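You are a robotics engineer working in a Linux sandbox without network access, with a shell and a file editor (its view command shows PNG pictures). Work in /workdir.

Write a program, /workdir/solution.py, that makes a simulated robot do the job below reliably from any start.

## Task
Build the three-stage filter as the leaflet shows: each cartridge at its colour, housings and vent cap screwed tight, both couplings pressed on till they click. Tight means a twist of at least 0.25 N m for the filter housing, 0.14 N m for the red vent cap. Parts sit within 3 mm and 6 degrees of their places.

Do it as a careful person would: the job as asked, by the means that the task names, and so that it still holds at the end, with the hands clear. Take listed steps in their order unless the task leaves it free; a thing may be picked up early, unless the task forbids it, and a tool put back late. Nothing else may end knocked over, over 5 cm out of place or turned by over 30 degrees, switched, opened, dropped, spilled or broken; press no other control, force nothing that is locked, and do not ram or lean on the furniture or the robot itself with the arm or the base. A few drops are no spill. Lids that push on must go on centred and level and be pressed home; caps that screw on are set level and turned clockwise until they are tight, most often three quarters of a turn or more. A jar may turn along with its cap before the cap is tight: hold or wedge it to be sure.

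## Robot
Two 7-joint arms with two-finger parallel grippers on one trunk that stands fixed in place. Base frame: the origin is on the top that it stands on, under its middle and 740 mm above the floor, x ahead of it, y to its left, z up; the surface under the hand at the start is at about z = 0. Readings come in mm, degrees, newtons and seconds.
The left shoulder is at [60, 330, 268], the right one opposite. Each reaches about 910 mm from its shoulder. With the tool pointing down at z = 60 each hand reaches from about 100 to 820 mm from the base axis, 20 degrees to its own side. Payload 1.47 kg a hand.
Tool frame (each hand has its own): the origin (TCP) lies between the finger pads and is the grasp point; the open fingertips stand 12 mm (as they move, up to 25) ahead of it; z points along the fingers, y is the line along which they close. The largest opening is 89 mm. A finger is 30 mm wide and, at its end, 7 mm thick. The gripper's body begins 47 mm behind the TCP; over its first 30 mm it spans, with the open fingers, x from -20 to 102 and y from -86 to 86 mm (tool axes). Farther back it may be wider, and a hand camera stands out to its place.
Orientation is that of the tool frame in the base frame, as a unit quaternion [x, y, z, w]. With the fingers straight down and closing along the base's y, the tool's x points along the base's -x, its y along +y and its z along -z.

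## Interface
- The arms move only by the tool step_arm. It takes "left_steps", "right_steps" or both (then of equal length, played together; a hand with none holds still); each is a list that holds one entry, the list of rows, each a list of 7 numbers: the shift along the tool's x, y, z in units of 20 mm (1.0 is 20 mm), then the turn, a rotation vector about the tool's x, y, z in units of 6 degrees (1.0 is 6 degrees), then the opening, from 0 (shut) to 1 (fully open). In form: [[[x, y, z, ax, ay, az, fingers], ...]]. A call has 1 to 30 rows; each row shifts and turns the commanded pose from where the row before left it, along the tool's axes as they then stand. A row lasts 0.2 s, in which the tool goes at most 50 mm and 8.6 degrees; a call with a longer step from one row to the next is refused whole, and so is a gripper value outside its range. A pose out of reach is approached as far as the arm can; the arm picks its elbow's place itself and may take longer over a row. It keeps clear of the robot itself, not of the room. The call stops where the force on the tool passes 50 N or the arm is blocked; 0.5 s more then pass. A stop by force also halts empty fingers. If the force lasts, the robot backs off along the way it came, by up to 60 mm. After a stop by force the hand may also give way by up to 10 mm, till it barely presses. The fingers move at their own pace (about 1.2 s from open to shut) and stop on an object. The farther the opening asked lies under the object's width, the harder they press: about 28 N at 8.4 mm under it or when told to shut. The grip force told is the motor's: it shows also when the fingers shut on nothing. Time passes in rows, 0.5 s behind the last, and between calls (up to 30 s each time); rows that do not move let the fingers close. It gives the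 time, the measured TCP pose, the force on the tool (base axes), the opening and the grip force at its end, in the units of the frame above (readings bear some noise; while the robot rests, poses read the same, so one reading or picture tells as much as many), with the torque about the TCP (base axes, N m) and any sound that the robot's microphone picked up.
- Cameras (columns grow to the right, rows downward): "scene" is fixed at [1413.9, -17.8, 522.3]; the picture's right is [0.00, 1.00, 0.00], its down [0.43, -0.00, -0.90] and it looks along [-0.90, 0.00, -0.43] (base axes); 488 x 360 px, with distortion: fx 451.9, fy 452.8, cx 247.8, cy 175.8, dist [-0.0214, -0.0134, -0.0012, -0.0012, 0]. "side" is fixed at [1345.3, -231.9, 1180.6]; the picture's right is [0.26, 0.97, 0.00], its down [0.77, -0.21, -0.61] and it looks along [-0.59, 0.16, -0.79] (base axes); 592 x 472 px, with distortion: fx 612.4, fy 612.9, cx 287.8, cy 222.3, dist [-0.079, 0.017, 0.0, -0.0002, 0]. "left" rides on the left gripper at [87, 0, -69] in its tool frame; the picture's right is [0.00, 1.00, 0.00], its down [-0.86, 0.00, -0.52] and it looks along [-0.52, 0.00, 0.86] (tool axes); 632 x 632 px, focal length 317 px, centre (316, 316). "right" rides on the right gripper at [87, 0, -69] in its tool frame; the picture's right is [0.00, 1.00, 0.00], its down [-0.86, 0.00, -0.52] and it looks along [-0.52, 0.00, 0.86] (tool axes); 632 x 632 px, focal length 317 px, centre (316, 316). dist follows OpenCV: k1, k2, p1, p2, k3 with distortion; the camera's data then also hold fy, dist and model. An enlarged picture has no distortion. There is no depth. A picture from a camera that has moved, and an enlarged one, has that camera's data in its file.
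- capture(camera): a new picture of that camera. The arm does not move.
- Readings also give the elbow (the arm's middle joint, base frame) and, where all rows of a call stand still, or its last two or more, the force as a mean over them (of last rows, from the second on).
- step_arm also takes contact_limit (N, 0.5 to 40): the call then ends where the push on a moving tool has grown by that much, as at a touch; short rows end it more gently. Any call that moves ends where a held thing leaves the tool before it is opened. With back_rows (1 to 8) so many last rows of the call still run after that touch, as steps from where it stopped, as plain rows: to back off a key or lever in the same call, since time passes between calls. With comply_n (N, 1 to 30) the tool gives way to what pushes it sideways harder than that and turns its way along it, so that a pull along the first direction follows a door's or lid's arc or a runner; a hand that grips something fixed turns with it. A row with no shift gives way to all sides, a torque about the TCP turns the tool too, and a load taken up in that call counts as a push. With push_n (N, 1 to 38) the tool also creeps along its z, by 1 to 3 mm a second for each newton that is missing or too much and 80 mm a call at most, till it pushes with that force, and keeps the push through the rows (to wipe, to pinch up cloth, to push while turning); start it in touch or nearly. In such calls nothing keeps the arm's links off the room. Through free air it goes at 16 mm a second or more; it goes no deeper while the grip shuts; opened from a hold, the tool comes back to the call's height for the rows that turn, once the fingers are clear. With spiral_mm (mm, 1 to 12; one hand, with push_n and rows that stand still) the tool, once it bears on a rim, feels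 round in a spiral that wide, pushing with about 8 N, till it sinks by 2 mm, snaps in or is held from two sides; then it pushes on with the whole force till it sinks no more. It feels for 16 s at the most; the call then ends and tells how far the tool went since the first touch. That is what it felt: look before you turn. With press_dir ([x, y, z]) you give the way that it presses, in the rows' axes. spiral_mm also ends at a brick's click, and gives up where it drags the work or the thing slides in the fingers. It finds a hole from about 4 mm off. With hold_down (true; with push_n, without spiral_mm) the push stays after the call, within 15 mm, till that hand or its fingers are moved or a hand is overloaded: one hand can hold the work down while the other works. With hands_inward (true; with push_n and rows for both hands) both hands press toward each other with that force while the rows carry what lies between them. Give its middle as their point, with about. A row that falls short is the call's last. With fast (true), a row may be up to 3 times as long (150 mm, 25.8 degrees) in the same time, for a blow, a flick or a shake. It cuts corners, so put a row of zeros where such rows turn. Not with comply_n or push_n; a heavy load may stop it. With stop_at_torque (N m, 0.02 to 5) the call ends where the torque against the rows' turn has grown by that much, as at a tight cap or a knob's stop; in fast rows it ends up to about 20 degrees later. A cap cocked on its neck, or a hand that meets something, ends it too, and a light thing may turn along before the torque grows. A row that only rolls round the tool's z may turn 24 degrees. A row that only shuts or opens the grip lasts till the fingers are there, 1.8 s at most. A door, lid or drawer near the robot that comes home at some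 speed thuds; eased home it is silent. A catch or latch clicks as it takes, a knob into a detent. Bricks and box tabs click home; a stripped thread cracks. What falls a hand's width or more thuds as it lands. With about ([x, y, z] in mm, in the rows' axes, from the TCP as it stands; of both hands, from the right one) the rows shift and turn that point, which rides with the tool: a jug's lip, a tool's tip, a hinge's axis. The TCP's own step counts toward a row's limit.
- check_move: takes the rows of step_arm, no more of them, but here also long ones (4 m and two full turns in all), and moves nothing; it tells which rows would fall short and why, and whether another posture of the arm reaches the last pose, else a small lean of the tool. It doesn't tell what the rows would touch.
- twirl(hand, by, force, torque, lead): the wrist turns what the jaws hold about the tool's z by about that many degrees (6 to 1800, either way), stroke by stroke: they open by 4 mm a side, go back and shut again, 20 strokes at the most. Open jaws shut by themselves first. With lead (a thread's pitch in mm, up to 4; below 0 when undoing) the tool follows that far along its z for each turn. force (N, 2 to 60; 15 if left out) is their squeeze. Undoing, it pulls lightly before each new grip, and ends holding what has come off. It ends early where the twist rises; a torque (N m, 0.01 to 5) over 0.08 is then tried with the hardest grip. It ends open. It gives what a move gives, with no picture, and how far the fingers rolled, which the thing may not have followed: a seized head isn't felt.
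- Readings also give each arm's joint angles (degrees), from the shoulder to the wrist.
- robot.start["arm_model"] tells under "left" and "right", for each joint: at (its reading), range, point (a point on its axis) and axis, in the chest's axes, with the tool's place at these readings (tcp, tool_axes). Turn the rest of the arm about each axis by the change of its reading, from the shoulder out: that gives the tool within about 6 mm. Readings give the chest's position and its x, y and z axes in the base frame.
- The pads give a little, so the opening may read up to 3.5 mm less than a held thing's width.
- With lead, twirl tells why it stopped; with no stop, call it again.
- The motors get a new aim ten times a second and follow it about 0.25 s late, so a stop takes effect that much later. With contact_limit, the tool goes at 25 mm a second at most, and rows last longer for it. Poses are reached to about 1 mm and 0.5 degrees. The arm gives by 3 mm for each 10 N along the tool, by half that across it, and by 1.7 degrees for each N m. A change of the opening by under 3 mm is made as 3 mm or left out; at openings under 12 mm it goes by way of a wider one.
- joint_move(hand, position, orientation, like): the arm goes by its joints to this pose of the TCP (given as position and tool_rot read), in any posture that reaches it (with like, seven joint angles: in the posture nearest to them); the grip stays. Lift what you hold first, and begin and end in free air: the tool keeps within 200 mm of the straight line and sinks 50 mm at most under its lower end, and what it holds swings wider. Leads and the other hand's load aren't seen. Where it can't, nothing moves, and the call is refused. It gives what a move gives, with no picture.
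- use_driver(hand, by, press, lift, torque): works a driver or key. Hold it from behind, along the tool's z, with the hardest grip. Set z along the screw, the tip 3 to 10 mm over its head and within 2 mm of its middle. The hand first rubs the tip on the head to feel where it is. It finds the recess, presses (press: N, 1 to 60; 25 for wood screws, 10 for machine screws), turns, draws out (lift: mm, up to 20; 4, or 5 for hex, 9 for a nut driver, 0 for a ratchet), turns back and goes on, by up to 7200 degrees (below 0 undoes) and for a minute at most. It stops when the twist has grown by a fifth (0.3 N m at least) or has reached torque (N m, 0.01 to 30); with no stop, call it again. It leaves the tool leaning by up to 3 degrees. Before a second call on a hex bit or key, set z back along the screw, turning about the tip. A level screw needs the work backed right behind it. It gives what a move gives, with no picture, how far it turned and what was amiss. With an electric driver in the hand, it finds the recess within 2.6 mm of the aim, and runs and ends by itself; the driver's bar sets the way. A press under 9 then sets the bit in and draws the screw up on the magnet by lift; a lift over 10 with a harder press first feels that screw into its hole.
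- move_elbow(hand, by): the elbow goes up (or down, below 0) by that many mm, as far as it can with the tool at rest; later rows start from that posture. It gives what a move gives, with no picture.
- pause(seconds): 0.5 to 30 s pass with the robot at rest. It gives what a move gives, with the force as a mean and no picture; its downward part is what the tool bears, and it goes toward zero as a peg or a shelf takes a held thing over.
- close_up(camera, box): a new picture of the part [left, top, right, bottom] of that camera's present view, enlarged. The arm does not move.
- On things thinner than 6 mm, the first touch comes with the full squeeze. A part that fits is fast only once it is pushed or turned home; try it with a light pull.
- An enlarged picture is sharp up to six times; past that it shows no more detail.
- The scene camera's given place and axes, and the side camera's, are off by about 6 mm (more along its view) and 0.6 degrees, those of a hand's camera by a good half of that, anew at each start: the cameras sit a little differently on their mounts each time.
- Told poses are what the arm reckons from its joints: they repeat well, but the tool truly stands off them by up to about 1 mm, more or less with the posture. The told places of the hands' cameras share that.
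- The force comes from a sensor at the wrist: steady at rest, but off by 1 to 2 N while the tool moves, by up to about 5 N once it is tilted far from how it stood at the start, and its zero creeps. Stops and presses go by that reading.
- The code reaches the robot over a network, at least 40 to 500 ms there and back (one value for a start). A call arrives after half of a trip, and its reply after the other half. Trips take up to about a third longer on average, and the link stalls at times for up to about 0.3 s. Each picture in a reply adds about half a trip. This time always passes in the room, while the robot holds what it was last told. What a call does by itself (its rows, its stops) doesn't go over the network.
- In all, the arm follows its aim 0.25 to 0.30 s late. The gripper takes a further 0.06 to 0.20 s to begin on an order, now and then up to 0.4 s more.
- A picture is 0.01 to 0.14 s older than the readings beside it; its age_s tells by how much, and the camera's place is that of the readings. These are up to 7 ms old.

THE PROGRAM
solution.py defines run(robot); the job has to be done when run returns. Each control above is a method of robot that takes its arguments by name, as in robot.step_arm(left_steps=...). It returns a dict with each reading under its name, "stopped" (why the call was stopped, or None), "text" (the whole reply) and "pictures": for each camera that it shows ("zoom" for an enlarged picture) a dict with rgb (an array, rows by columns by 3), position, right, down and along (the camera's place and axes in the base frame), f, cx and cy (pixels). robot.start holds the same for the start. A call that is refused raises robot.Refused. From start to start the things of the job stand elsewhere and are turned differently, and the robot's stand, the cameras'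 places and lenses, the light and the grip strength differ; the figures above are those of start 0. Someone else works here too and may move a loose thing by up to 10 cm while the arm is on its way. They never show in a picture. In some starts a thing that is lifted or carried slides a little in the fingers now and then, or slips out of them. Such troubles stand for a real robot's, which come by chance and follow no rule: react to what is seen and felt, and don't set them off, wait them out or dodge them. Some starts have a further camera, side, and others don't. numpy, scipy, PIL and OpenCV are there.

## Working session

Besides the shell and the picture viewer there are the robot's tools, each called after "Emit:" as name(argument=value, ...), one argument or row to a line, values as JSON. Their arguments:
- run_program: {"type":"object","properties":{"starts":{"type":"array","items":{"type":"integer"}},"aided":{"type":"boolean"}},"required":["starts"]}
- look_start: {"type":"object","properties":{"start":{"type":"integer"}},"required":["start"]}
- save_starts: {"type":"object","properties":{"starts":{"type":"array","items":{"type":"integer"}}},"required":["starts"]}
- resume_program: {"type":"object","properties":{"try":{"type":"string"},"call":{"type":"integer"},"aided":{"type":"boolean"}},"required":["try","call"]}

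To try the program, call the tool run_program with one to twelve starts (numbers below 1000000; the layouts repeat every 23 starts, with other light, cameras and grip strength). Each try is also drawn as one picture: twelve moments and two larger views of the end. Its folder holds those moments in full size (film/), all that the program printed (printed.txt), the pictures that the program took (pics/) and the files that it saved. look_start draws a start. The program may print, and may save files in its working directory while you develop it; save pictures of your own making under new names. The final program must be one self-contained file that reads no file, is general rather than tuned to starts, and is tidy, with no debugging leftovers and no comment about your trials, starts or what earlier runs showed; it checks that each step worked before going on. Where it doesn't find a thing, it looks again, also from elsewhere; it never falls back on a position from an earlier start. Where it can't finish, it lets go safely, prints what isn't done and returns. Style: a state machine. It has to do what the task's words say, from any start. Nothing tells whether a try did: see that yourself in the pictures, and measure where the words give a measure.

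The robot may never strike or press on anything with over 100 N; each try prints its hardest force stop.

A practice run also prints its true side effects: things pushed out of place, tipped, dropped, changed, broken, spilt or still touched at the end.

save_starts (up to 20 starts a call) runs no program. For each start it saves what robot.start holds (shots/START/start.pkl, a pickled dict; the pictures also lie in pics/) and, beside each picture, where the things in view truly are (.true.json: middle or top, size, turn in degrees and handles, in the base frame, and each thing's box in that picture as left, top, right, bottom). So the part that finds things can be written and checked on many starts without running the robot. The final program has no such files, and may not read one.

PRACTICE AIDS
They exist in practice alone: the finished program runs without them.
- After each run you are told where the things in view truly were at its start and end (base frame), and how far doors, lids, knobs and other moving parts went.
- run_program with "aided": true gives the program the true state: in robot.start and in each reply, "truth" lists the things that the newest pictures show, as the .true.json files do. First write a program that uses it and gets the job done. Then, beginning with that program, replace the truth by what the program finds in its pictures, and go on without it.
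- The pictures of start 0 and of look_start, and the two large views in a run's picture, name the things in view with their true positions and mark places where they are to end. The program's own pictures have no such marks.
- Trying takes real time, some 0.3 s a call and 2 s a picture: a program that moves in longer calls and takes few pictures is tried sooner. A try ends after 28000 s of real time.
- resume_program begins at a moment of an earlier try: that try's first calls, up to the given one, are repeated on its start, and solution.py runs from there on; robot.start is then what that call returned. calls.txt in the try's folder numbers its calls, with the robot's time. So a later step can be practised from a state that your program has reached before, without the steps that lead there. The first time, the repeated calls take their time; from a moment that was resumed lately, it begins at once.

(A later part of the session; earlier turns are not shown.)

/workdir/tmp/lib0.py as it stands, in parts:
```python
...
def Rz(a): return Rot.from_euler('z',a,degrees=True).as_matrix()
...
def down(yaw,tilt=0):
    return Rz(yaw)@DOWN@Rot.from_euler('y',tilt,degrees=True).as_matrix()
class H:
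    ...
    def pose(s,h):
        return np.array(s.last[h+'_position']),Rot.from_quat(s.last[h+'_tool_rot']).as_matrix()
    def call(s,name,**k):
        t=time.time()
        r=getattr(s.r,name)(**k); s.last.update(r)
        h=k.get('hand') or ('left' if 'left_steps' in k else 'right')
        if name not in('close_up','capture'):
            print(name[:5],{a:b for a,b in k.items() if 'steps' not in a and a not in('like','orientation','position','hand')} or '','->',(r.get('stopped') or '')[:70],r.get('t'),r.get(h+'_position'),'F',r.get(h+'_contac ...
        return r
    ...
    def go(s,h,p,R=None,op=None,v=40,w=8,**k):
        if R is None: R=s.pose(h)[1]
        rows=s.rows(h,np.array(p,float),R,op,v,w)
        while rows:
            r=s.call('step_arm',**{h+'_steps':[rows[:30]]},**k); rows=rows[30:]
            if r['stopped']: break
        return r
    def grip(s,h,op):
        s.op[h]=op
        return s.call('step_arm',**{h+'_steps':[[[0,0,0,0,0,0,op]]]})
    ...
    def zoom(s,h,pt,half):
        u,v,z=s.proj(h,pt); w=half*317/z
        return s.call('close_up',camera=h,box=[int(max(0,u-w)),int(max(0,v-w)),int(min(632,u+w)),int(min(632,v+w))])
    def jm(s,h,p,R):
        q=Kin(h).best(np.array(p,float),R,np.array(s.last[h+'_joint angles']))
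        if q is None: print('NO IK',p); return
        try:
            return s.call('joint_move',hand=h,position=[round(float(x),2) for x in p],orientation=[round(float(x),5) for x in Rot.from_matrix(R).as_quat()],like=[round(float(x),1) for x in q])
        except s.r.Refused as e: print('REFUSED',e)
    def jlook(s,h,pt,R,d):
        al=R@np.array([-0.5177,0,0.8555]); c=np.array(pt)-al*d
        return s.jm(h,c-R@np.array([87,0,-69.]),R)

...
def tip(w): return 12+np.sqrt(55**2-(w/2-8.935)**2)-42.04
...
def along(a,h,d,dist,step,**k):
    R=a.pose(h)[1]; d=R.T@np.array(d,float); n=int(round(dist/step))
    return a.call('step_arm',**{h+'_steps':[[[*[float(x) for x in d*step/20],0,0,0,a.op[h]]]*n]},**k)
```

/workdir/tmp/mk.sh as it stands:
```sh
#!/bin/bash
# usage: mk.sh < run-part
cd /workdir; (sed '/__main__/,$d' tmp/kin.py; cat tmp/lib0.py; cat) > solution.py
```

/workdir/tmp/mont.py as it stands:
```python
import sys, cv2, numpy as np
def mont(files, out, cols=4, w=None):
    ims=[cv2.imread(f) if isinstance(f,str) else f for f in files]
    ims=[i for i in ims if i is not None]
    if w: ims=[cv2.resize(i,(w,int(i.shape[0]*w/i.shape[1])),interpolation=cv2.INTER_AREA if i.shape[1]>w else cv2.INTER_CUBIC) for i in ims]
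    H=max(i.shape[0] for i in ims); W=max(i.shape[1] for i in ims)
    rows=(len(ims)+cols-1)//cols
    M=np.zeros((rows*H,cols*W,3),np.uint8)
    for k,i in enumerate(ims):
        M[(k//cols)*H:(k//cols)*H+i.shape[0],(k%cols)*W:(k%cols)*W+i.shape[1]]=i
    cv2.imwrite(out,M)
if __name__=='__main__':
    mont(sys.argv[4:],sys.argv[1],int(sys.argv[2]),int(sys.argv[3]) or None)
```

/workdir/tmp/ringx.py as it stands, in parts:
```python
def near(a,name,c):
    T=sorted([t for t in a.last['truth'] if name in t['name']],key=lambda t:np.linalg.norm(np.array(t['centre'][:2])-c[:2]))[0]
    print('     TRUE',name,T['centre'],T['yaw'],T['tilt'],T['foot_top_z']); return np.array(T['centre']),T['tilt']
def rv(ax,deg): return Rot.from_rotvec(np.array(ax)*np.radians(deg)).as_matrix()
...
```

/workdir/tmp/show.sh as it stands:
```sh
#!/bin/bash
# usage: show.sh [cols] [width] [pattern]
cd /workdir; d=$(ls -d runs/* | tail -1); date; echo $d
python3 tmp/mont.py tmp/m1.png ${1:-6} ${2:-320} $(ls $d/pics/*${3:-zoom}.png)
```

Emit:
resume_program(
  try="018_start0",
  call=82,
  aided=true,
)

```text
start 0: the program crashed; ended at 166 s after 22 calls; force stops 0; side effects: none; picture: runs/019_start0/film.png
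truly, at the start (base frame, mm): red seal ring middle [430.0, -57.0, 21.0], turned -6.0 degrees; white sediment cartridge middle [168.0, -73.0, 42.0], turned 154.0 degrees; red seal ring middle [515.0, -66.0, 21.0], turned -6.0 degrees; black carbon cartridge middle [345.0, -19.0, 42.0], turned 165.0 degrees; red seal ring middle [599.0, -75.0, 21.0], turned -6.0 degrees; orange ceramic cartridge middle [247.0, -98.0, 42.0], turned -162.0 degrees; filter housing middle [857.0, 59.0, 29.0], turned -76.0 degrees; filter housing middle [871.0, -83.0, 29.0], turned -77.0 degrees; filter housing middle [745.0, -193.0, 29.0], turned 42.0 degrees; blue hose coupling middle [197.0, 36.0, 13.0], turned 46.0 degrees; green hose coupling middle [188.0, 241.0, 13.0], turned -109.0 degrees; red vent cap middle [600.0, -209.0, 10.0], turned -119.0 degrees; filter leaflet middle [615.0, 300.0, 133.0], turned 12.0 degrees; seal board middle [515.0, -66.0, 11.0], turned -6.0 degrees
truly, at the end (base frame, mm): red seal ring middle [410.0, 40.0, 44.0], turned -5.0 degrees; white sediment cartridge middle [168.0, -73.0, 42.0], turned 154.0 degrees; red seal ring middle [501.0, 40.0, 37.0], turned -9.0 degrees; black carbon cartridge middle [345.0, -19.0, 42.0], turned 165.0 degrees; red seal ring middle [617.0, -72.0, 19.0], turned -12.0 degrees; orange ceramic cartridge middle [247.0, -98.0, 42.0], turned -162.0 degrees; filter housing middle [857.0, 59.0, 29.0], turned -76.0 degrees; filter housing middle [871.0, -83.0, 29.0], turned -77.0 degrees; filter housing middle [745.0, -193.0, 29.0], turned 42.0 degrees; blue hose coupling middle [197.0, 36.0, 13.0], turned 46.0 degrees; green hose coupling middle [188.0, 241.0, 13.0], turned -109.0 degrees; red vent cap middle [600.0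, -209.0, 10.0], turned -119.0 degrees; seal board middle [523.0, -66.0, 11.0], turned -6.0 degrees; filter leaflet middle [615.0, 300.0, 133.0], turned 12.0 degrees
]
step_  ->  140.5 [499.0, 40.7, 80.2] F [0.3, 0.1, 0.4] Tz 0.0 op 47.5 0.2 
step_  ->  141.5 [498.9, 40.9, 80.1] F [0.1, -0.1, 0.2] Tz 0.0 op 47.5 0.1 
step_  ->  142.7 [498.8, 40.0, 79.6] F [0.2, -0.2, 0.3] Tz 0.0 op 47.5 0.0 
step_  ->  143.7 [499.1, 40.8, 79.6] F [0.1, -0.2, -0.1] Tz 0.0 op 47.5 0.0 
step_ {'contact_limit': 6} ->  146.9 [499.4, 40.6, 62.3] F [-0.2, -0.1, 0.2] Tz 0.01 op 47.5 0.0 
     TRUE ring [501.0, 40.0, 36.0] -9.0 0 [34.0, 39.0]
step_  ->  149.1 [499.1, 40.5, 122.0] F [-0.3, 0.0, 0.0] Tz 0.0 op 47.5 0.1 
step_  ->  150.1 [499.5, 40.7, 122.0] F [0.0, 0.0, 0.2] Tz 0.01 op 47.5 0.0 
joint  ->  152.7 [408.5, 41.0, 116.3] F [-0.2, 0.0, 0.2] Tz 0.0 op 47.5 0.1 
     TRUE ring [410.0, 40.0, 44.0] -5.0 12 [35.0, 53.0]
step_  ->  155.6 [409.6, 39.3, 80.0] F [0.2, -0.1, 0.3] Tz 0.0 op 47.5 0.0 
step_  ->  156.6 [409.4, 41.0, 79.9] F [0.2, -0.3, 0.3] Tz 0.01 op 47.5 0.1 
step_  ->  157.6 [408.6, 40.3, 80.2] F [0.1, -0.2, 0.4] Tz 0.01 op 47.5 0.0 
step_  ->  158.7 [408.5, 40.2, 80.1] F [0.0, -0.2, 0.6] Tz 0.01 op 47.5 0.1 
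step_ {'contact_limit': 6} -> stopped in row 9 (right hand): the force on the tool changed by as muc 161.2 [409.2, 41.1, 72.0] F [0.2, -0.2, 1.3] Tz 0.0 op 47.5 0.1 
     TRUE ring [410.0, 40.0, 44.0] -5.0 12 [35.0, 52.0]
step_  ->  163.3 [409.1, 40.8, 131.6] F [0.1, 0.0, 0.4] Tz 0.01 op 47.5 0.1 
step_  ->  165.2 [409.1, 40.8, 131.3] F [0.0, -0.1, 0.5] Tz 0.0 op 88.3 0.1 
NO IK [ 786.78046892 -185.63297606  174.875     ]
Traceback (most recent call last):
  File "solution.py", line 165, in run
    a.jlook(h,[745,-193,30],down(190),250); a.zoom(h,[745,-193,30],90)
                                            ~~~~~~^^^^^^^^^^^^^^^^^^^^
  File "solution.py", line 98, in zoom
    return s.call('close_up',camera=h,box=[int(max(0,u-w)),int(max(0,v-w)),int(min(632,u+w)),int(min(632,v+w))])
           ~~~~~~^^^^^^^^^^^^^^^^^^^^^^^^^^^^^^^^^^^^^^^^^^^^^^^^^^^^^^^^^^^^^^^^^^^^^^^^^^^^^^^^^^^^^^^^^^^^^^^
  File "solution.py", line 64, in call
    r=getattr(s.r,name)(**k); s.last.update(r)
Refused: 3105 is not a number from 0 to 632
```

```bash
cd /workdir; tmp/show.sh 4 400
```

```text
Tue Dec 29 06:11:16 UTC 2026
runs/019_start0
```

View /workdir/tmp/m1.png

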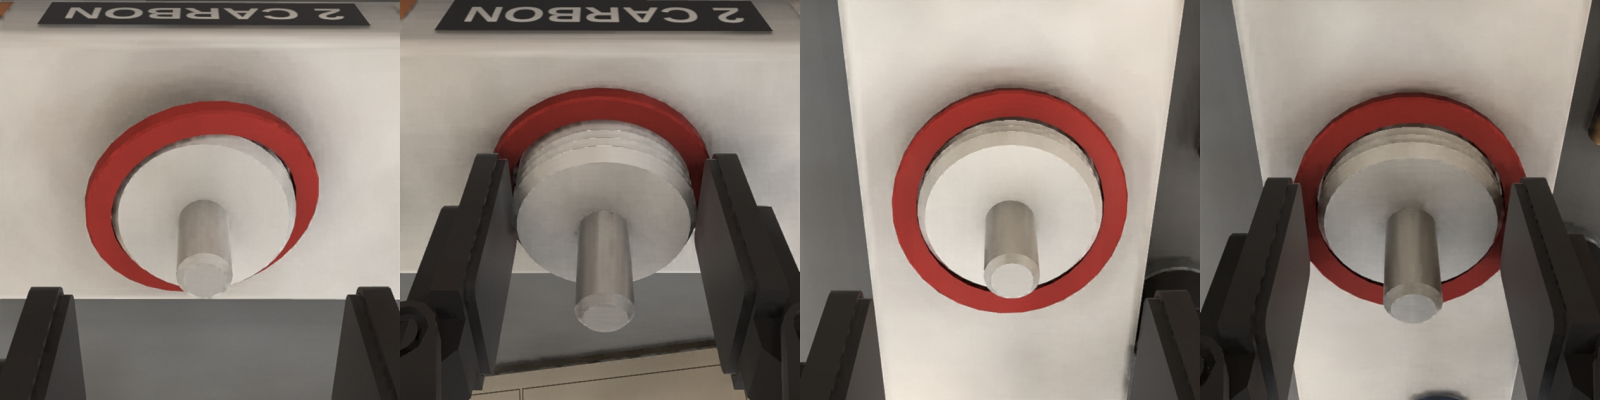

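```bash
cd /workdir; (cat tmp/ringx.py; cat <<'E'
def run(robot):
    a=H(robot); h='right'
    for b,yaw in ((499,90),(409,90)):
        B=np.array([b,40.55,41.]); R=down(yaw)
        a.grip(h,47.5/89); a.jm(h,B+[0,0,75],R)
        a.go(h,B+[0,0,16+tip(47.5)],R,v=5)
        along(a,h,[0,0,-1],21,1.5,contact_limit=6); a.zoom(h,B,50); near(a,'ring',B)
        along(a,h,[0,0,1],60,15)
    a.grip(h,1.)
    for c,b in (((345,-19),499),((168,-73),409)):
        R=down(180 if b==499 else 250); a.jm(h,[*c,150],R); a.go(h,[*c,80],R,v=15); a.grip(h,0); along(a,h,[0,0,1],110,20)
        a.go(h,[b,40.55,185],R); a.go(h,[b,40.55,162],R,v=4); along(a,h,[0,0,-1],33,1.5,contact_limit=4); a.grip(h,.7); along(a,h,[0,0,1],70,20)
    a.grip(h,1.)
    a.jlook(h,[745,-193,30],down(190,20),250); a.zoom(h,[745,-193,30],80)
    a.jlook(h,[745,-193,30],down(10,20),250); a.zoom(h,[745,-193,30],80)
    a.jlook(h,[197,36,13],down(250),200); a.zoom(h,[197,36,13],40)
    a.jlook(h,[197,36,13],down(310),200); a.zoom(h,[197,36,13],40)
E
) | tmp/mk.sh; sed -i 's/return s.call(.close_up.,camera=h,box=\[int(max(0,u-w))/if 0<u<632 and 0<v<632: return s.call("close_up",camera=h,box=[int(max(0,u-w))/' tmp/lib0.py solution.py
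```

```text
(no output)
```

Emit:
resume_program(
  try="018_start0",
  call=82,
  aided=true,
)

```text
start 0: the program ran to its end; ended at 208 s after 39 calls; force stops 2, the hardest at 119 N; side effects: tri sediment is still touched; picture: runs/020_start0/film.png
truly, at the start (base frame, mm): red seal ring middle [430.0, -57.0, 21.0], turned -6.0 degrees; white sediment cartridge middle [168.0, -73.0, 42.0], turned 154.0 degrees; red seal ring middle [515.0, -66.0, 21.0], turned -6.0 degrees; black carbon cartridge middle [345.0, -19.0, 42.0], turned 165.0 degrees; red seal ring middle [599.0, -75.0, 21.0], turned -6.0 degrees; orange ceramic cartridge middle [247.0, -98.0, 42.0], turned -162.0 degrees; filter housing middle [857.0, 59.0, 29.0], turned -76.0 degrees; filter housing middle [871.0, -83.0, 29.0], turned -77.0 degrees; filter housing middle [745.0, -193.0, 29.0], turned 42.0 degrees; blue hose coupling middle [197.0, 36.0, 13.0], turned 46.0 degrees; green hose coupling middle [188.0, 241.0, 13.0], turned -109.0 degrees; red vent cap middle [600.0, -209.0, 10.0], turned -119.0 degrees; filter leaflet middle [615.0, 300.0, 133.0], turned 12.0 degrees; seal board middle [515.0, -66.0, 11.0], turned -6.0 degrees
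truly, at the end (base frame, mm): red seal ring middle [409.0, 40.0, 37.0], turned -5.0 degrees; white sediment cartridge middle [408.0, 40.0, 94.0], turned 153.0 degrees; red seal ring middle [500.0, 40.0, 37.0], turned -6.0 degrees; black carbon cartridge middle [500.0, 40.0, 93.0], turned 153.0 degrees; red seal ring middle [617.0, -72.0, 19.0], turned -12.0 degrees; orange ceramic cartridge middle [247.0, -98.0, 42.0], turned -162.0 degrees; filter housing middle [857.0, 59.0, 29.0], turned -76.0 degrees; filter housing middle [871.0, -83.0, 29.0], turned -77.0 degrees; filter housing middle [745.0, -193.0, 29.0], turned 42.0 degrees; blue hose coupling middle [197.0, 36.0, 13.0], turned 46.0 degrees; green hose coupling middle [188.0, 241.0, 13.0], turned -109.0 degrees; red vent cap middle [600.0, -209.0, 10.0], turned -119.0 degrees; seal board middle [523.0, -66.0, 11.0], turned -6.0 degrees; filter leaflet middle [615.0, 300.0, 133.0], turned 12.0 degrees
op 47.5 0.1 
step_ {'contact_limit': 6} -> stopped in row 14 (right hand): the force on the tool changed by as mu 155.0 [409.2, 40.3, 61.9] F [0.1, -0.5, 0.9] Tz 0.01 op 47.5 0.4 
     TRUE ring [409.0, 40.0, 36.0] -5.0 0 [34.0, 39.0]
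step_  ->  157.0 [408.8, 40.2, 121.9] F [0.0, -0.1, 0.3] Tz -0.01 op 47.5 0.1 
step_  ->  158.7 [408.8, 40.7, 122.1] F [0.0, -0.2, 0.3] Tz 0.0 op 88.8 0.0 
joint  ->  161.5 [344.6, -18.8, 149.9] F [-0.2, -0.3, 0.4] Tz 0.01 op 88.8 0.1 
step_  ->  163.4 [345.5, -19.1, 79.0] F [0.3, -0.1, 0.3] Tz 0.02 op 88.8 0.2 
step_  ->  165.4 [345.5, -18.9, 80.0] F [-0.1, -0.1, 0.7] Tz 0.01 op 33.1 28.0 
step_  ->  167.4 [346.2, -18.9, 200.4] F [0.2, 0.3, -0.3] Tz 0.0 op 33.1 27.9 
step_  ->  169.4 [499.4, 41.0, 184.3] F [0.1, 0.4, 0.0] Tz 0.0 op 33.1 28.3 
step_  ->  171.4 [498.1, 40.3, 161.9] F [0.0, -0.4, -0.2] Tz 0.01 op 33.1 28.4 
step_ {'contact_limit': 4} -> stopped in row 11 (right hand): the force on the tool changed by as mu 174.3 [498.8, 40.2, 150.6] F [2.2, -0.8, -0.8] Tz 0.0 op 33.1 27.3 
step_  ->  176.0 [498.1, 40.1, 151.2] F [0.1, -0.3, 0.4] Tz 0.0 op 62.4 0.0 
step_  ->  177.6 [497.6, 40.7, 231.0] F [0.2, -0.1, 0.2] Tz 0.01 op 62.4 0.1 
joint  ->  180.0 [168.2, -73.1, 150.0] F [0.4, 0.2, 0.3] Tz 0.0 op 62.4 0.0 
step_  ->  181.8 [168.3, -72.5, 79.9] F [0.2, 0.0, 0.4] Tz 0.0 op 62.4 0.0 
step_  ->  183.6 [168.2, -72.7, 80.0] F [0.2, -0.1, 0.7] Tz 0.0 op 34.4 27.9 
step_  ->  185.7 [168.0, -73.2, 200.5] F [-0.1, 0.2, 0.4] Tz 0.0 op 34.4 28.1 
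step_  ->  188.1 [409.0, 41.5, 184.4] F [0.1, -0.2, 0.1] Tz 0.0 op 34.4 28.7 
step_  ->  190.1 [409.3, 40.9, 161.8] F [-0.1, -0.1, -0.1] Tz 0.01 op 34.4 27.6 
step_ {'contact_limit': 4} ->  195.3 [409.7, 40.8, 130.9] F [-0.2, -1.2, 3.2] Tz 0.01 op 34.4 27.3 
step_  ->  196.7 [408.9, 40.8, 128.8] F [0.3, -0.2, 0.2] Tz 0.0 op 61.9 0.0 
step_  ->  198.3 [408.8, 40.9, 209.1] F [0.2, -0.1, 0.5] Tz 0.01 op 61.9 0.1 
step_  ->  200.0 [408.9, 40.9, 209.2] F [0.2, 0.0, 0.6] Tz 0.01 op 88.8 0.1 
joint  ->  202.7 [735.3, -192.9, 181.3] F [0.2, -0.3, 0.3] Tz 0.03 op 88.8 0.1 
NO IK [ 754.53659153 -191.31844161  180.64817302]
joint  -> stopped (right hand): the force on the tool passed its limit at 119 N  205.3 [385.8, 61.2, 142.1] F [8.9, -4.3, -3.0] Tz 0.12 op 88.8 0.8 ['stops so far: 1, the hardest at 119 N']
joint  -> stopped (right hand): the force on the tool passed its limit at 71 N ( 207.2 [380.3, 53.9, 140.1] F [7.0, -1.0, -0.7] Tz 0.13 op 88.8 1.1 ['stops so far: 2, the hardest at 119 N']
```

```bash
cd /workdir; tmp/show.sh 3 400; tail -3 runs/020_start0/calls.txt
```

```text
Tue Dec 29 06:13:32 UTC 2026
runs/020_start0
119 205.6 s close_up
120 207.2 s joint_move
121 207.5 s close_up
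```

View /workdir/tmp/m1.png

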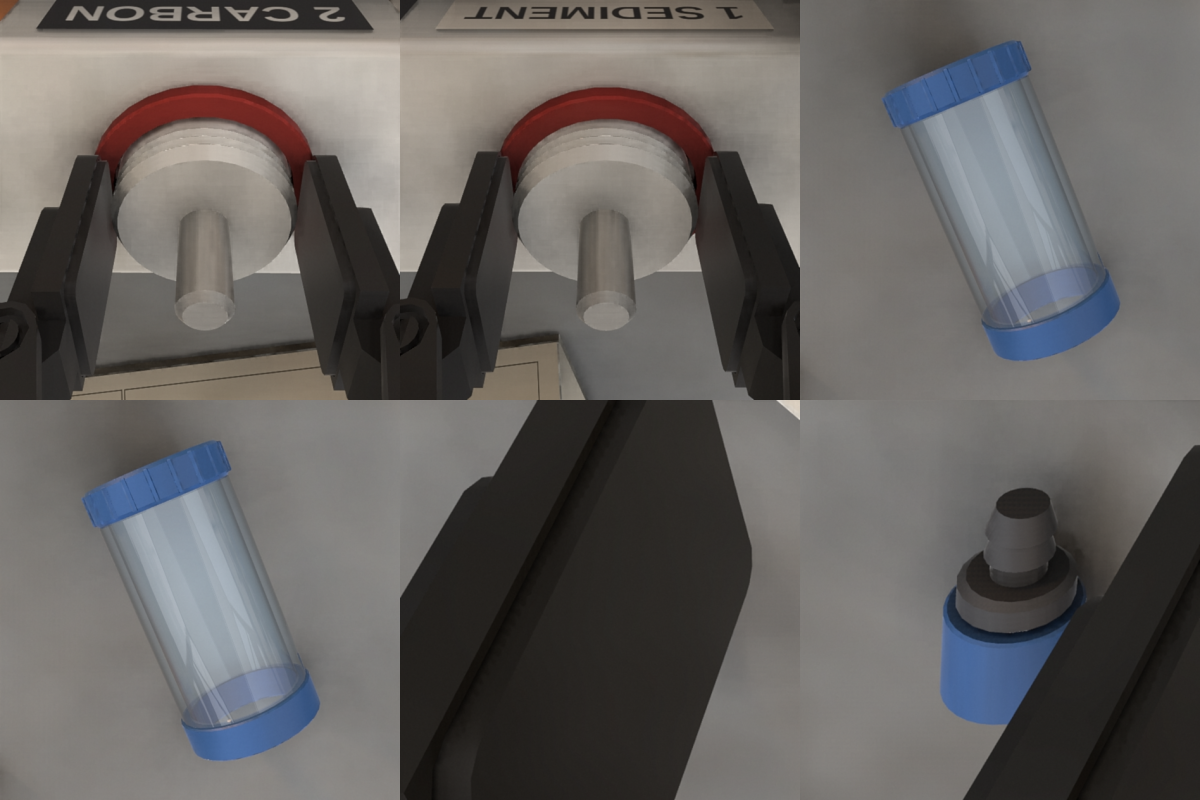

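```bash
cd /workdir; cat > tmp/hx.py <<'E'
def bluepts(a,h,c,half,z):
    P=a.zoom(h,c,half)['pictures']['zoom']; I=np.log(P['rgb'].astype(float)+8)
    v,u=np.nonzero(I[...,2]-I[...,0]>.55)
    d=np.outer((u+.5-P['cx'])/P['f'],P['right'])+np.outer((v+.5-P['cy'])/P['f'],P['down'])+P['along']
    o=np.array(P['position']); return (o+d*((z-o[2])/d[:,2])[:,None])[:,:2]
def grasp(ax,al,side):
    z=-np.array([0,0,1.])*np.cos(np.radians(al))-ax*np.sin(np.radians(al)); y=np.cross(ax,[0,0,1.])*side
    return np.stack([np.cross(y,z),y,z],1)
def upright(R,ax,head):
    y=np.cross(ax,[0,0,1.]); R=rv(y,90)@R
    cur=np.degrees(np.arctan2(R[1,2],R[0,2])); return Rz(head-cur)@R
E
(cat tmp/ringx.py tmp/hx.py; cat <<'E'
def run(robot):
    a=H(robot); h='right'
    c=np.array([744.5,-193,28.5]); Q=bluepts(a,h,c,80,33); ax=np.linalg.svd(Q-Q.mean(0),full_matrices=False)[2][0]; ax=np.array([*ax*np.sign(ax[0]),0]); print(ax,Q.mean(0))
    for side in(1,-1):
        R=grasp(ax,-8,side); R2=upright(R,ax,70)
        if R2[2,0]>0: break
    s=20; g=c+ax*s+R[:,2]*-5
    a.jm(h,g-R[:,2]*100,R); a.go(h,g,R,v=10); a.grip(h,0); a.zoom(h,c,80)
    a.go(h,g+[-120,0,230],R,v=25); off=R.T@(c-g)
    B=np.array([499,40.55,52+57.])
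    a.jm(h,B+[0,0,150]-R2@off,R2); a.zoom(h,B+[0,0,100],100); c1,t=near(a,'housing',B)
    a.go(h,B+[0,0,95]-R2@off,R2,v=10); a.zoom(h,B+[0,0,60],100); c1,t=near(a,'housing',B)
    a.go(h,a.pose(h)[0]+B+[.5,0,10]-c1,R2,v=5,contact_limit=4); a.zoom(h,B-[0,0,30],70); near(a,'housing',B)
    along(a,h,[0,0,-1],20,1,contact_limit=4); a.zoom(h,B-[0,0,30],70); near(a,'housing',B)
    a.grip(h,.9); a.zoom(h,B-[0,0,30],70); c1,t=near(a,'housing',B)
    along(a,h,-R2[:,2],60,15); along(a,h,[0,0,1],120,30)
    R=down(180); a.jm(h,[499,40.55,260],R); a.go(h,[499,40.55,c1[2]+57],R,v=10); a.grip(h,0); a.zoom(h,B,70); near(a,'housing',B)
    for i in range(4):
        r=a.call('twirl',hand=h,by=360,force=20,torque=.4,lead=3); a.zoom(h,B,70); near(a,'housing',B); near(a,'ring',B)
        if r['stopped']: break
    a.grip(h,1.); along(a,h,[0,0,1],100,20)
E
) | tmp/mk.sh
```

```text
(no output)
```

Emit:
resume_program(
  try="020_start0",
  call=117,
  aided=true,
)

```text
start 0: the program ran to its end; ended at 354 s after 32 calls; force stops 0; side effects: none; picture: runs/021_start0/film.png
truly, at the start (base frame, mm): red seal ring middle [430.0, -57.0, 21.0], turned -6.0 degrees; white sediment cartridge middle [168.0, -73.0, 42.0], turned 154.0 degrees; red seal ring middle [515.0, -66.0, 21.0], turned -6.0 degrees; black carbon cartridge middle [345.0, -19.0, 42.0], turned 165.0 degrees; red seal ring middle [599.0, -75.0, 21.0], turned -6.0 degrees; orange ceramic cartridge middle [247.0, -98.0, 42.0], turned -162.0 degrees; filter housing middle [857.0, 59.0, 29.0], turned -76.0 degrees; filter housing middle [871.0, -83.0, 29.0], turned -77.0 degrees; filter housing middle [745.0, -193.0, 29.0], turned 42.0 degrees; blue hose coupling middle [197.0,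 36.0, 13.0], turned 46.0 degrees; green hose coupling middle [188.0, 241.0, 13.0], turned -109.0 degrees; red vent cap middle [600.0, -209.0, 10.0], turned -119.0 degrees; filter leaflet middle [615.0, 300.0, 133.0], turned 12.0 degrees; seal board middle [515.0, -66.0, 11.0], turned -6.0 degrees
truly, at the end (base frame, mm): red seal ring middle [409.0, 40.0, 37.0], turned -5.0 degrees; white sediment cartridge middle [410.0, 40.0, 93.0], turned 154.0 degrees; red seal ring middle [500.0, 40.0, 37.0], turned -6.0 degrees; black carbon cartridge middle [500.0, 40.0, 93.0], turned 153.0 degrees; red seal ring middle [617.0, -72.0, 19.0], turned -12.0 degrees; orange ceramic cartridge middle [247.0, -98.0, 42.0], turned -162.0 degrees; filter housing middle [857.0, 59.0, 29.0], turned -76.0 degrees; filter housing middle [871.0, -83.0, 29.0], turned -77.0 degrees; filter housing middle [500.0, 40.0, 96.0], turned -112.0 degrees; blue hose coupling middle [197.0, 36.0, 13.0], turned 46.0 degrees; green hose coupling middle [188.0, 241.0, 13.0], turned -109.0 degrees; red vent cap middle [600.0, -209.0, 10.0], turned -119.0 degrees; seal board middle [523.0, -66.0, 11.0], turned -6.0 degrees; filter leaflet middle [615.0, 300.0, 133.0], turned 12.0 degrees
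.0] -110.0 1 [202.0, 317.0]
step_  ->  221.9 [498.1, 35.8, 223.8] F [0.3, -0.3, -0.4] Tz 0.05 op 54.8 27.4 
     TRUE housing [500.0, 41.0, 206.0] -110.0 0 [148.0, 263.0]
step_ {'contact_limit': 4} ->  226.8 [497.9, 35.4, 136.9] F [0.0, -0.4, -0.2] Tz 0.02 op 54.8 26.6 
     TRUE housing [500.0, 41.0, 118.0] -110.0 0 [61.0, 176.0]
step_ {'contact_limit': 4} -> stopped in row 16 (right hand): the force on the tool changed by as mu 231.2 [498.1, 35.1, 123.3] F [-1.4, -2.9, -0.8] Tz 0.06 op 54.8 26.8 
     TRUE housing [500.0, 40.0, 105.0] -110.0 0 [48.0, 162.0]
step_  ->  233.3 [498.3, 36.1, 123.3] F [-0.3, -0.3, 0.6] Tz -0.02 op 79.6 0.1 
     TRUE housing [500.0, 40.0, 105.0] -110.0 0 [48.0, 162.0]
step_  ->  235.4 [477.7, -19.9, 115.0] F [0.0, -0.6, 0.4] Tz 0.03 op 79.6 0.1 
step_  ->  237.0 [476.4, -19.3, 234.2] F [0.4, -0.5, 0.6] Tz 0.09 op 79.6 0.0 
joint  ->  241.9 [498.9, 40.4, 260.1] F [-0.1, -0.1, 0.6] Tz 0.0 op 79.6 0.1 
step_  ->  244.7 [498.5, 40.1, 161.4] F [0.1, -0.1, -0.1] Tz 0.0 op 79.6 0.0 
step_  ->  247.1 [498.3, 40.0, 162.1] F [0.2, -0.2, 0.4] Tz 0.0 op 56.9 27.6 
     TRUE housing [500.0, 40.0, 105.0] -110.0 0 [48.0, 162.0]
twirl {'by': 360, 'force': 20, 'torque': 0.4, 'lead': 3} ->  276.4 [500.0, 40.2, 159.6] F [0.2, -0.3, 0.5] Tz 0.0 op 70.3 0.0 ['fingers rolled: 360.0', 'strokes: 4']
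     TRUE housing [500.0, 40.0, 102.0] -110.0 0 [45.0, 159.0]
     TRUE ring [500.0, 40.0, 37.0] -6.0 0 [34.0, 39.0]
twirl {'by': 360, 'force': 20, 'torque': 0.4, 'lead': 3} ->  306.5 [500.2, 39.8, 157.4] F [0.0, -0.3, 0.5] Tz 0.01 op 70.3 0.0 ['fingers rolled: 360.0', 'strokes: 4']
     TRUE housing [500.0, 40.0, 99.0] -111.0 0 [42.0, 156.0]
     TRUE ring [500.0, 40.0, 37.0] -6.0 0 [34.0, 39.0]
twirl {'by': 360, 'force': 20, 'torque': 0.4, 'lead': 3} ->  336.6 [500.2, 40.1, 155.4] F [0.1, -0.2, 0.5] Tz 0.0 op 70.3 0.0 ['fingers rolled: 360.0', 'strokes: 4']
     TRUE housing [500.0, 40.0, 96.0] -110.0 0 [39.0, 153.0]
     TRUE ring [500.0, 40.0, 37.0] -6.0 0 [34.0, 39.0]
twirl {'by': 360, 'force': 20, 'torque': 0.4, 'lead': 3} -> the twist at the wrist rose to the torque asked for 349.8 [499.8, 40.1, 155.6] F [-0.1, -0.4, 0.8] Tz 0.0 op 70.8 0.0 ['fingers rolled: 1.0', 'strokes: 2']
     TRUE housing [500.0, 40.0, 96.0] -112.0 0 [39.0, 153.0]
     TRUE ring [500.0, 40.0, 37.0] -6.0 0 [34.0, 39.0]
step_  ->  351.7 [499.8, 40.0, 155.5] F [-0.2, -0.4, 0.7] Tz -0.01 op 88.8 0.1 
step_  ->  353.5 [499.4, 39.4, 255.5] F [0.1, -0.3, 0.8] Tz 0.01 op 88.8 0.1
```

```bash
cd /workdir; tmp/show.sh 5 320; cut -c1-260 runs/021_start0/printed.txt | head -20; tail -1 runs/021_start0/calls.txt
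```

```text
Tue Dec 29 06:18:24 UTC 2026
runs/021_start0
[0.84449779 0.53555904 0.        ] [ 746.02320218 -193.30136636]
joint  ->  206.3 [748.6, -190.4, 132.5] F [0.1, 0.1, 0.4] Tz -0.01 op 88.8 0.0 
step_  ->  209.3 [760.5, -182.5, 33.5] F [0.3, -0.3, 0.5] Tz 0.02 op 88.8 0.0 
step_  ->  211.7 [760.5, -182.9, 33.8] F [-0.5, -0.2, 1.3] Tz -0.01 op 54.8 26.5 
step_  ->  215.3 [640.8, -182.0, 263.0] F [0.1, -0.3, -0.2] Tz 0.0 op 54.8 26.6 
joint  ->  219.4 [496.7, 35.6, 277.6] F [-0.1, -0.4, -0.7] Tz 0.0 op 54.8 27.1 
     TRUE housing [499.0, 41.0, 260.0] -110.0 1 [202.0, 317.0]
step_  ->  221.9 [498.1, 35.8, 223.8] F [0.3, -0.3, -0.4] Tz 0.05 op 54.8 27.4 
     TRUE housing [500.0, 41.0, 206.0] -110.0 0 [148.0, 263.0]
step_ {'contact_limit': 4} ->  226.8 [497.9, 35.4, 136.9] F [0.0, -0.4, -0.2] Tz 0.02 op 54.8 26.6 
     TRUE housing [500.0, 41.0, 118.0] -110.0 0 [61.0, 176.0]
step_ {'contact_limit': 4} -> stopped in row 16 (right hand): the force on the tool changed by as mu 231.2 [498.1, 35.1, 123.3] F [-1.4, -2.9, -0.8] Tz 0.06 op 54.8 26.8 
     TRUE housing [500.0, 40.0, 105.0] -110.0 0 [48.0, 162.0]
step_  ->  233.3 [498.3, 36.1, 123.3] F [-0.3, -0.3, 0.6] Tz -0.02 op 79.6 0.1 
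     TRUE housing [500.0, 40.0, 105.0] -110.0 0 [48.0, 162.0]
step_  ->  235.4 [477.7, -19.9, 115.0] F [0.0, -0.6, 0.4] Tz 0.03 op 79.6 0.1 
step_  ->  237.0 [476.4, -19.3, 234.2] F [0.4, -0.5, 0.6] Tz 0.09 op 79.6 0.0 
joint  ->  241.9 [498.9, 40.4, 260.1] F [-0.1, -0.1, 0.6] Tz 0.0 op 79.6 0.1 
step_  ->  244.7 [498.5, 40.1, 161.4] F [0.1, -0.1, -0.1] Tz 0.0 op 79.6 0.0 
step_  ->  247.1 [498.3, 40.0, 162.1] F [0.2, -0.2, 0.4] Tz 0.0 op 56.9 27.6 
149 353.5 s step_arm
```

View /workdir/tmp/m1.png

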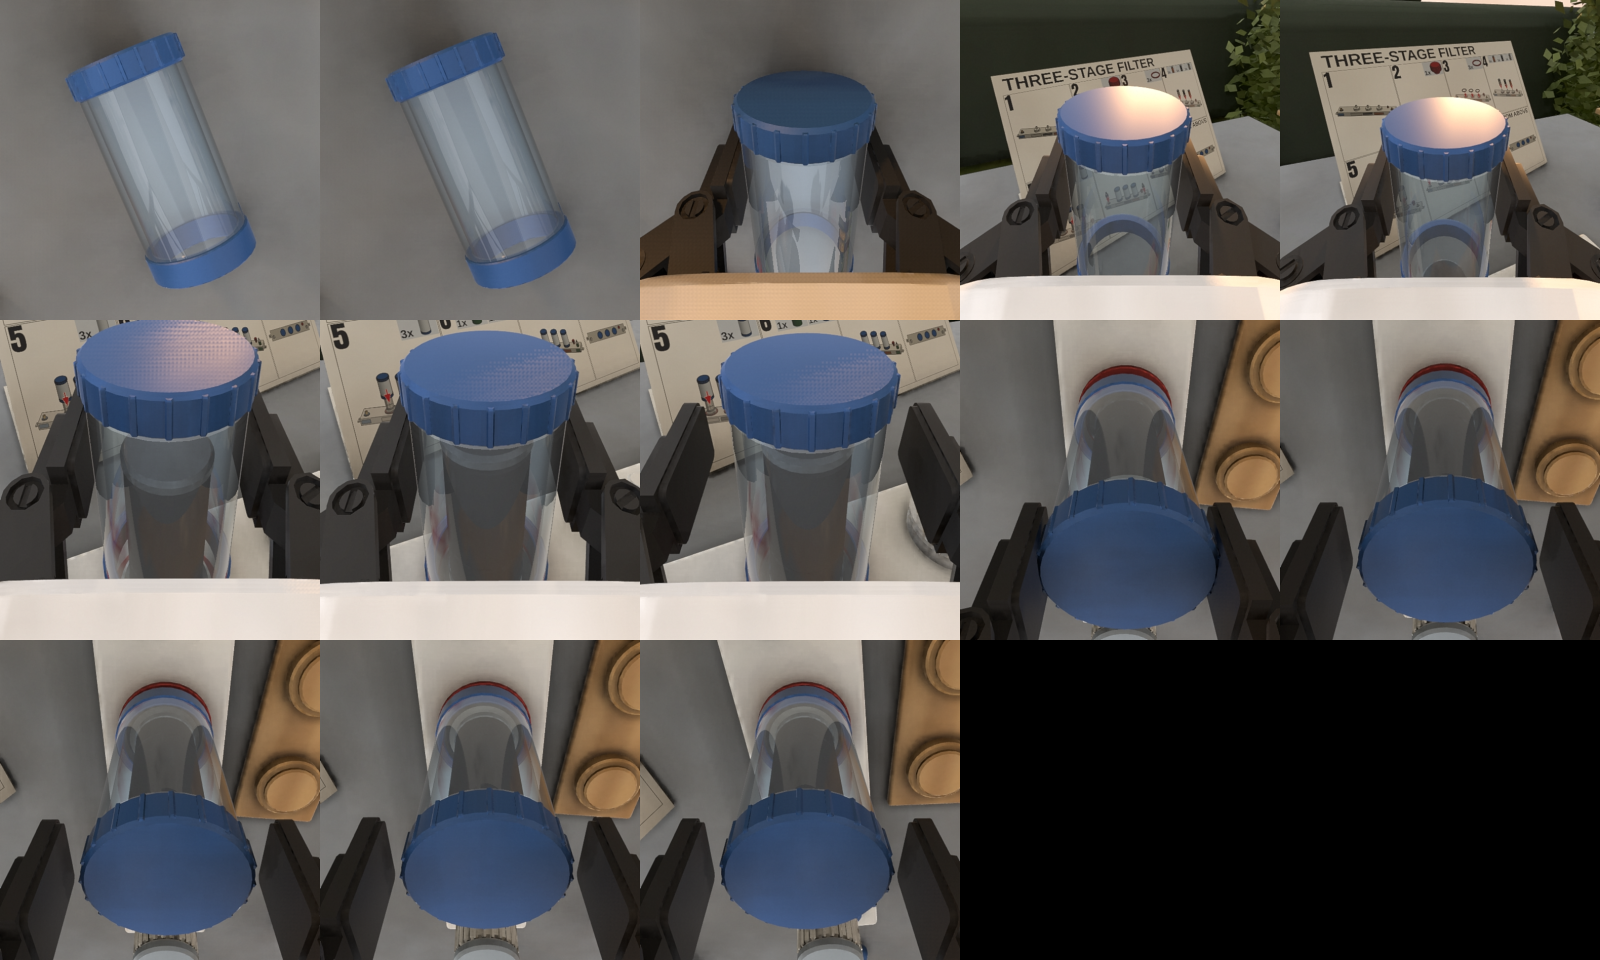

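```bash
cd /workdir; (cat tmp/ringx.py tmp/hx.py; cat <<'E'
def run(robot):
    a=H(robot); h='left'
    a.jm('right',[450,-350,330],down(170))
    c=np.array([196.5,36,12.5]); a.jlook(h,c,down(120),260); Q=bluepts(a,h,c,35,15); ax=c[:2]-Q.mean(0); ax=np.array([*ax/np.linalg.norm(ax),0]); print(ax,Q.mean(0))
    for side in(1,-1):
        R=grasp(ax,40,side)
        if R[2,0]>0: break
    R2=upright(R,ax,20); a.grip(h,45/89)
    g=c+ax*(11-23.5)-[0,0,.5]-R[:,2]*tip(25)
    a.jm(h,g-R[:,2]*60+[0,0,120],R); a.go(h,g-R[:,2]*40,R,v=20); a.zoom(h,c,40); a.go(h,g,R,v=5,contact_limit=4); a.grip(h,0); a.zoom(h,c,40); c,t=near(a,'blue hose',c);g=a.pose(h)[0]
    a.go(h,g+[0,0,200],R,v=25); off=R.T@(c-g-[.5,0,0])
    B=np.array([299.02,28.55,55.6+23.5])
    a.jm(h,B+[0,0,130]-R2@off,R2); a.go(h,B+[0,0,10]-R2@off,R2,v=10); a.zoom(h,B,45); c1,t=near(a,'blue hose',B)
    a.go(h,a.pose(h)[0]+B+[.5,0,3]-c1,R2,v=2,contact_limit=4); a.zoom(h,B-[0,0,10],45); near(a,'blue hose',B)
    along(a,h,[0,0,-1],25,1,contact_limit=5); a.zoom(h,B-[0,0,15],45); near(a,'blue hose',B)
    a.grip(h,.5); a.zoom(h,B-[0,0,15],45); c1,t=near(a,'blue hose',B)
    along(a,h,-R2[:,2],40,10); along(a,h,[0,0,1],100,25); a.grip(h,0)
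    R=down(90); a.jm(h,[*B[:2],200],R); a.go(h,[*B[:2],c1[2]+23.5+25+4],R,v=10)
    along(a,h,[0,0,-1],8,.5,contact_limit=3)
    for i in range(14):
        r=along(a,h,[0,0,-1],1.5,.5); a.zoom(h,B-[0,0,15],45); near(a,'blue hose',B)
        if r[h+'_contact_force'][2]>42: break
    along(a,h,[0,0,1],100,20); a.zoom(h,B-[0,0,15],45); near(a,'blue hose',B)
E
) | tmp/mk.sh
```

```text
(no output)
```

Emit:
resume_program(
  try="021_start0",
  call=149,
  aided=true,
)

```text
start 0: the program ran to its end; ended at 431 s after 56 calls; force stops 0; side effects: none; picture: runs/022_start0/film.png
truly, at the start (base frame, mm): red seal ring middle [430.0, -57.0, 21.0], turned -6.0 degrees; white sediment cartridge middle [168.0, -73.0, 42.0], turned 154.0 degrees; red seal ring middle [515.0, -66.0, 21.0], turned -6.0 degrees; black carbon cartridge middle [345.0, -19.0, 42.0], turned 165.0 degrees; red seal ring middle [599.0, -75.0, 21.0], turned -6.0 degrees; orange ceramic cartridge middle [247.0, -98.0, 42.0], turned -162.0 degrees; filter housing middle [857.0, 59.0, 29.0], turned -76.0 degrees; filter housing middle [871.0, -83.0, 29.0], turned -77.0 degrees; filter housing middle [745.0, -193.0, 29.0], turned 42.0 degrees; blue hose coupling middle [197.0, 36.0, 13.0], turned 46.0 degrees; green hose coupling middle [188.0, 241.0, 13.0], turned -109.0 degrees; red vent cap middle [600.0, -209.0, 10.0], turned -119.0 degrees; filter leaflet middle [615.0, 300.0, 133.0], turned 12.0 degrees; seal board middle [515.0, -66.0, 11.0], turned -6.0 degrees
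truly, at the end (base frame, mm): red seal ring middle [409.0, 40.0, 37.0], turned -5.0 degrees; white sediment cartridge middle [410.0, 40.0, 93.0], turned 154.0 degrees; red seal ring middle [500.0, 40.0, 37.0], turned -6.0 degrees; black carbon cartridge middle [500.0, 40.0, 93.0], turned 153.0 degrees; red seal ring middle [617.0, -72.0, 19.0], turned -12.0 degrees; orange ceramic cartridge middle [247.0, -98.0, 42.0], turned -162.0 degrees; filter housing middle [857.0, 59.0, 29.0], turned -76.0 degrees; filter housing middle [871.0, -83.0, 29.0], turned -77.0 degrees; filter housing middle [500.0, 40.0, 96.0], turned -112.0 degrees; blue hose coupling middle [300.0, 27.0, 67.0], turned -145.0 degrees; green hose coupling middle [188.0, 241.0, 13.0], turned -109.0 degrees; red vent cap middle [600.0, -209.0, 10.0], turned -119.0 degrees; seal board middle [523.0, -66.0, 11.0], turned -6.0 degrees; filter leaflet middle [615.0, 300.0, 133.0], turned 12.0 degrees
11.3, 206.6] F [0.4, 0.1, -1.7] Tz -0.06 op 0.0 15.8 
joint  ->  396.6 [299.2, 28.7, 200.3] F [0.1, -0.3, -0.2] Tz -0.03 op 0.0 16.1 
step_  ->  399.0 [299.3, 28.5, 126.1] F [0.2, -0.1, 0.0] Tz -0.02 op 0.0 15.6 
step_ {'contact_limit': 3} -> stopped in row 14 (left hand): the force on the tool changed by as muc 402.6 [299.5, 27.7, 122.2] F [0.2, -0.4, 0.6] Tz -0.01 op 0.0 15.8 
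step_  ->  404.0 [299.7, 27.6, 122.2] F [0.2, -0.4, 2.6] Tz -0.02 op 0.0 22.2 
     TRUE blue hose [300.0, 27.0, 74.0] -145.0 2 [50.0, 98.0]
step_  ->  405.8 [300.0, 27.4, 121.7] F [0.0, -0.3, 5.4] Tz -0.02 op 0.0 22.1 
     TRUE blue hose [300.0, 27.0, 73.0] -145.0 3 [49.0, 98.0]
step_  ->  407.7 [299.9, 27.2, 121.0] F [0.1, -0.2, 6.9] Tz -0.02 op 0.0 22.0 
     TRUE blue hose [300.0, 27.0, 73.0] -145.0 3 [49.0, 97.0]
step_  ->  409.7 [299.9, 26.9, 120.5] F [-0.1, -0.1, 8.3] Tz -0.01 op 0.0 22.5 
     TRUE blue hose [300.0, 27.0, 72.0] -145.0 3 [48.0, 97.0]
step_  ->  411.5 [299.8, 27.6, 117.2] F [0.3, 0.1, 5.1] Tz -0.01 op 0.0 22.6 
     TRUE blue hose [300.0, 27.0, 69.0] -145.0 3 [45.0, 93.0]
step_  ->  413.3 [300.0, 27.5, 117.1] F [0.0, 0.3, 7.4] Tz -0.02 op 0.0 22.2 
     TRUE blue hose [300.0, 27.0, 69.0] -145.0 3 [45.0, 93.0]
step_  ->  415.3 [300.1, 26.8, 116.6] F [-0.3, 0.6, 9.5] Tz -0.02 op 0.0 22.3 
     TRUE blue hose [300.0, 27.0, 68.0] -145.0 4 [44.0, 93.0]
step_  ->  417.2 [300.4, 26.0, 116.2] F [-0.6, 0.7, 10.8] Tz -0.02 op 0.0 22.1 
     TRUE blue hose [301.0, 26.0, 68.0] -145.0 5 [43.0, 93.0]
step_  ->  419.1 [300.2, 25.9, 116.0] F [-0.4, 0.9, 12.4] Tz -0.02 op 0.0 21.9 
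     TRUE blue hose [300.0, 26.0, 68.0] -145.0 5 [43.0, 93.0]
step_  ->  421.0 [301.1, 25.7, 115.8] F [-1.4, 2.6, 17.2] Tz -0.03 op 0.0 22.0 
     TRUE blue hose [301.0, 26.0, 68.0] -145.0 6 [43.0, 93.0]
step_  ->  422.9 [301.2, 25.7, 115.7] F [-1.8, 1.8, 18.7] Tz 0.0 op 0.0 21.9 
     TRUE blue hose [301.0, 26.0, 68.0] -145.0 6 [43.0, 93.0]
step_  ->  424.7 [301.5, 25.6, 115.6] F [-2.5, 2.6, 20.9] Tz 0.01 op 0.0 21.7 
     TRUE blue hose [301.0, 26.0, 68.0] -145.0 6 [43.0, 92.0]
step_  ->  426.6 [301.5, 25.2, 115.3] F [-2.0, 4.0, 24.6] Tz -0.03 op 0.0 22.0 
     TRUE blue hose [301.0, 26.0, 67.0] -145.0 7 [43.0, 92.0]
step_  ->  428.4 [301.7, 24.9, 115.2] F [-2.6, 4.7, 26.9] Tz -0.02 op 0.0 21.6 
     TRUE blue hose [301.0, 26.0, 67.0] -145.0 7 [42.0, 92.0]
step_  ->  430.6 [299.6, 27.7, 202.0] F [0.0, -0.4, 0.0] Tz -0.03 op 0.0 15.9 
     TRUE blue hose [300.0, 27.0, 67.0] -145.0 2 [43.0, 91.0]
```

```bash
cd /workdir; d=runs/022_start0; python3 tmp/mont.py tmp/m1.png 5 320 $(ls $d/pics/*zoom.png | head -8) $(ls $d/pics/*zoom.png | tail -2); cut -c1-230 $d/printed.txt | head -32; tail -1 $d/calls.txt
```

```text
joint  ->  356.4 [450.9, -349.2, 330.0] F [-0.1, -0.4, 0.6] Tz 0.01 op 88.8 0.0 
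joint  ->  359.7 [220.1, -5.6, 165.6] F [0.1, -0.3, 0.2] Tz -0.02 op 88.8 0.1 
[0.37491209 0.92706037 0.        ] [191.17005359  22.82042484]
step_  ->  361.8 [220.4, -5.6, 165.8] F [0.1, -0.3, 0.1] Tz -0.02 op 45.1 0.2 
joint  ->  364.9 [212.6, 74.9, 197.1] F [0.8, 0.7, 1.0] Tz -0.06 op 45.1 0.0 
step_  ->  367.2 [207.5, 63.4, 61.1] F [0.7, 0.6, 1.1] Tz -0.05 op 45.1 0.1 
step_ {'contact_limit': 4} ->  370.1 [197.7, 37.8, 31.5] F [0.8, 0.4, 0.7] Tz -0.05 op 45.1 0.0 
step_  ->  371.7 [197.5, 38.4, 31.6] F [0.6, 0.6, 1.2] Tz -0.02 op 25.2 27.5 
     TRUE blue hose [196.0, 32.0, 12.0] -29.0 90 [-3.0, 27.0]
step_  ->  374.6 [197.4, 38.9, 231.6] F [0.7, 0.7, 0.7] Tz -0.05 op 25.2 27.9 
joint  ->  377.6 [280.1, 22.3, 216.1] F [0.7, 0.2, -1.6] Tz -0.05 op 24.4 28.0 
step_  ->  381.3 [280.1, 22.7, 94.4] F [0.1, -0.3, -1.6] Tz -0.03 op 24.4 28.6 
     TRUE blue hose [299.0, 29.0, 87.0] -145.0 4 [63.0, 112.0]
step_ {'contact_limit': 4} ->  383.3 [281.2, 21.8, 89.5] F [0.6, -0.2, -1.7] Tz -0.02 op 24.4 27.6 
     TRUE blue hose [300.0, 29.0, 82.0] -145.0 3 [58.0, 107.0]
step_ {'contact_limit': 5} -> stopped in row 13 (left hand): the force on the tool changed by as muc 387.1 [281.5, 20.5, 81.0] F [1.7, -2.2, -1.6] Tz -0.11 op 24.4 27.7 
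     TRUE blue hose [300.0, 27.0, 74.0] -145.0 3 [50.0, 98.0]
step_  ->  389.0 [280.7, 21.7, 80.5] F [0.4, -0.1, -1.7] Tz -0.04 op 44.4 0.1 
     TRUE blue hose [300.0, 27.0, 74.0] -145.0 2 [50.0, 98.0]
step_  ->  391.1 [251.3, 11.3, 106.6] F [0.7, 0.1, -1.7] Tz -0.05 op 44.4 0.1 
step_  ->  392.8 [251.4, 11.2, 206.5] F [0.4, 0.0, -1.7] Tz -0.06 op 44.4 0.0 
step_  ->  394.6 [251.4, 11.3, 206.6] F [0.4, 0.1, -1.7] Tz -0.06 op 0.0 15.8 
joint  ->  396.6 [299.2, 28.7, 200.3] F [0.1, -0.3, -0.2] Tz -0.03 op 0.0 16.1 
step_  ->  399.0 [299.3, 28.5, 126.1] F [0.2, -0.1, 0.0] Tz -0.02 op 0.0 15.6 
step_ {'contact_limit': 3} -> stopped in row 14 (left hand): the force on the tool changed by as muc 402.6 [299.5, 27.7, 122.2] F [0.2, -0.4, 0.6] Tz -0.01 op 0.0 15.8 
step_  ->  404.0 [299.7, 27.6, 122.2] F [0.2, -0.4, 2.6] Tz -0.02 op 0.0 22.2 
     TRUE blue hose [300.0, 27.0, 74.0] -145.0 2 [50.0, 98.0]
step_  ->  405.8 [300.0, 27.4, 121.7] F [0.0, -0.3, 5.4] Tz -0.02 op 0.0 22.1 
     TRUE blue hose [300.0, 27.0, 73.0] -145.0 3 [49.0, 98.0]
step_  ->  407.7 [299.9, 27.2, 121.0] F [0.1, -0.2, 6.9] Tz -0.02 op 0.0 22.0 
     TRUE blue hose [300.0, 27.0, 73.0] -145.0 3 [49.0, 97.0]
step_  ->  409.7 [299.9, 26.9, 120.5] F [-0.1, -0.1, 8.3] Tz -0.01 op 0.0 22.5 
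205 430.9 s close_up
```

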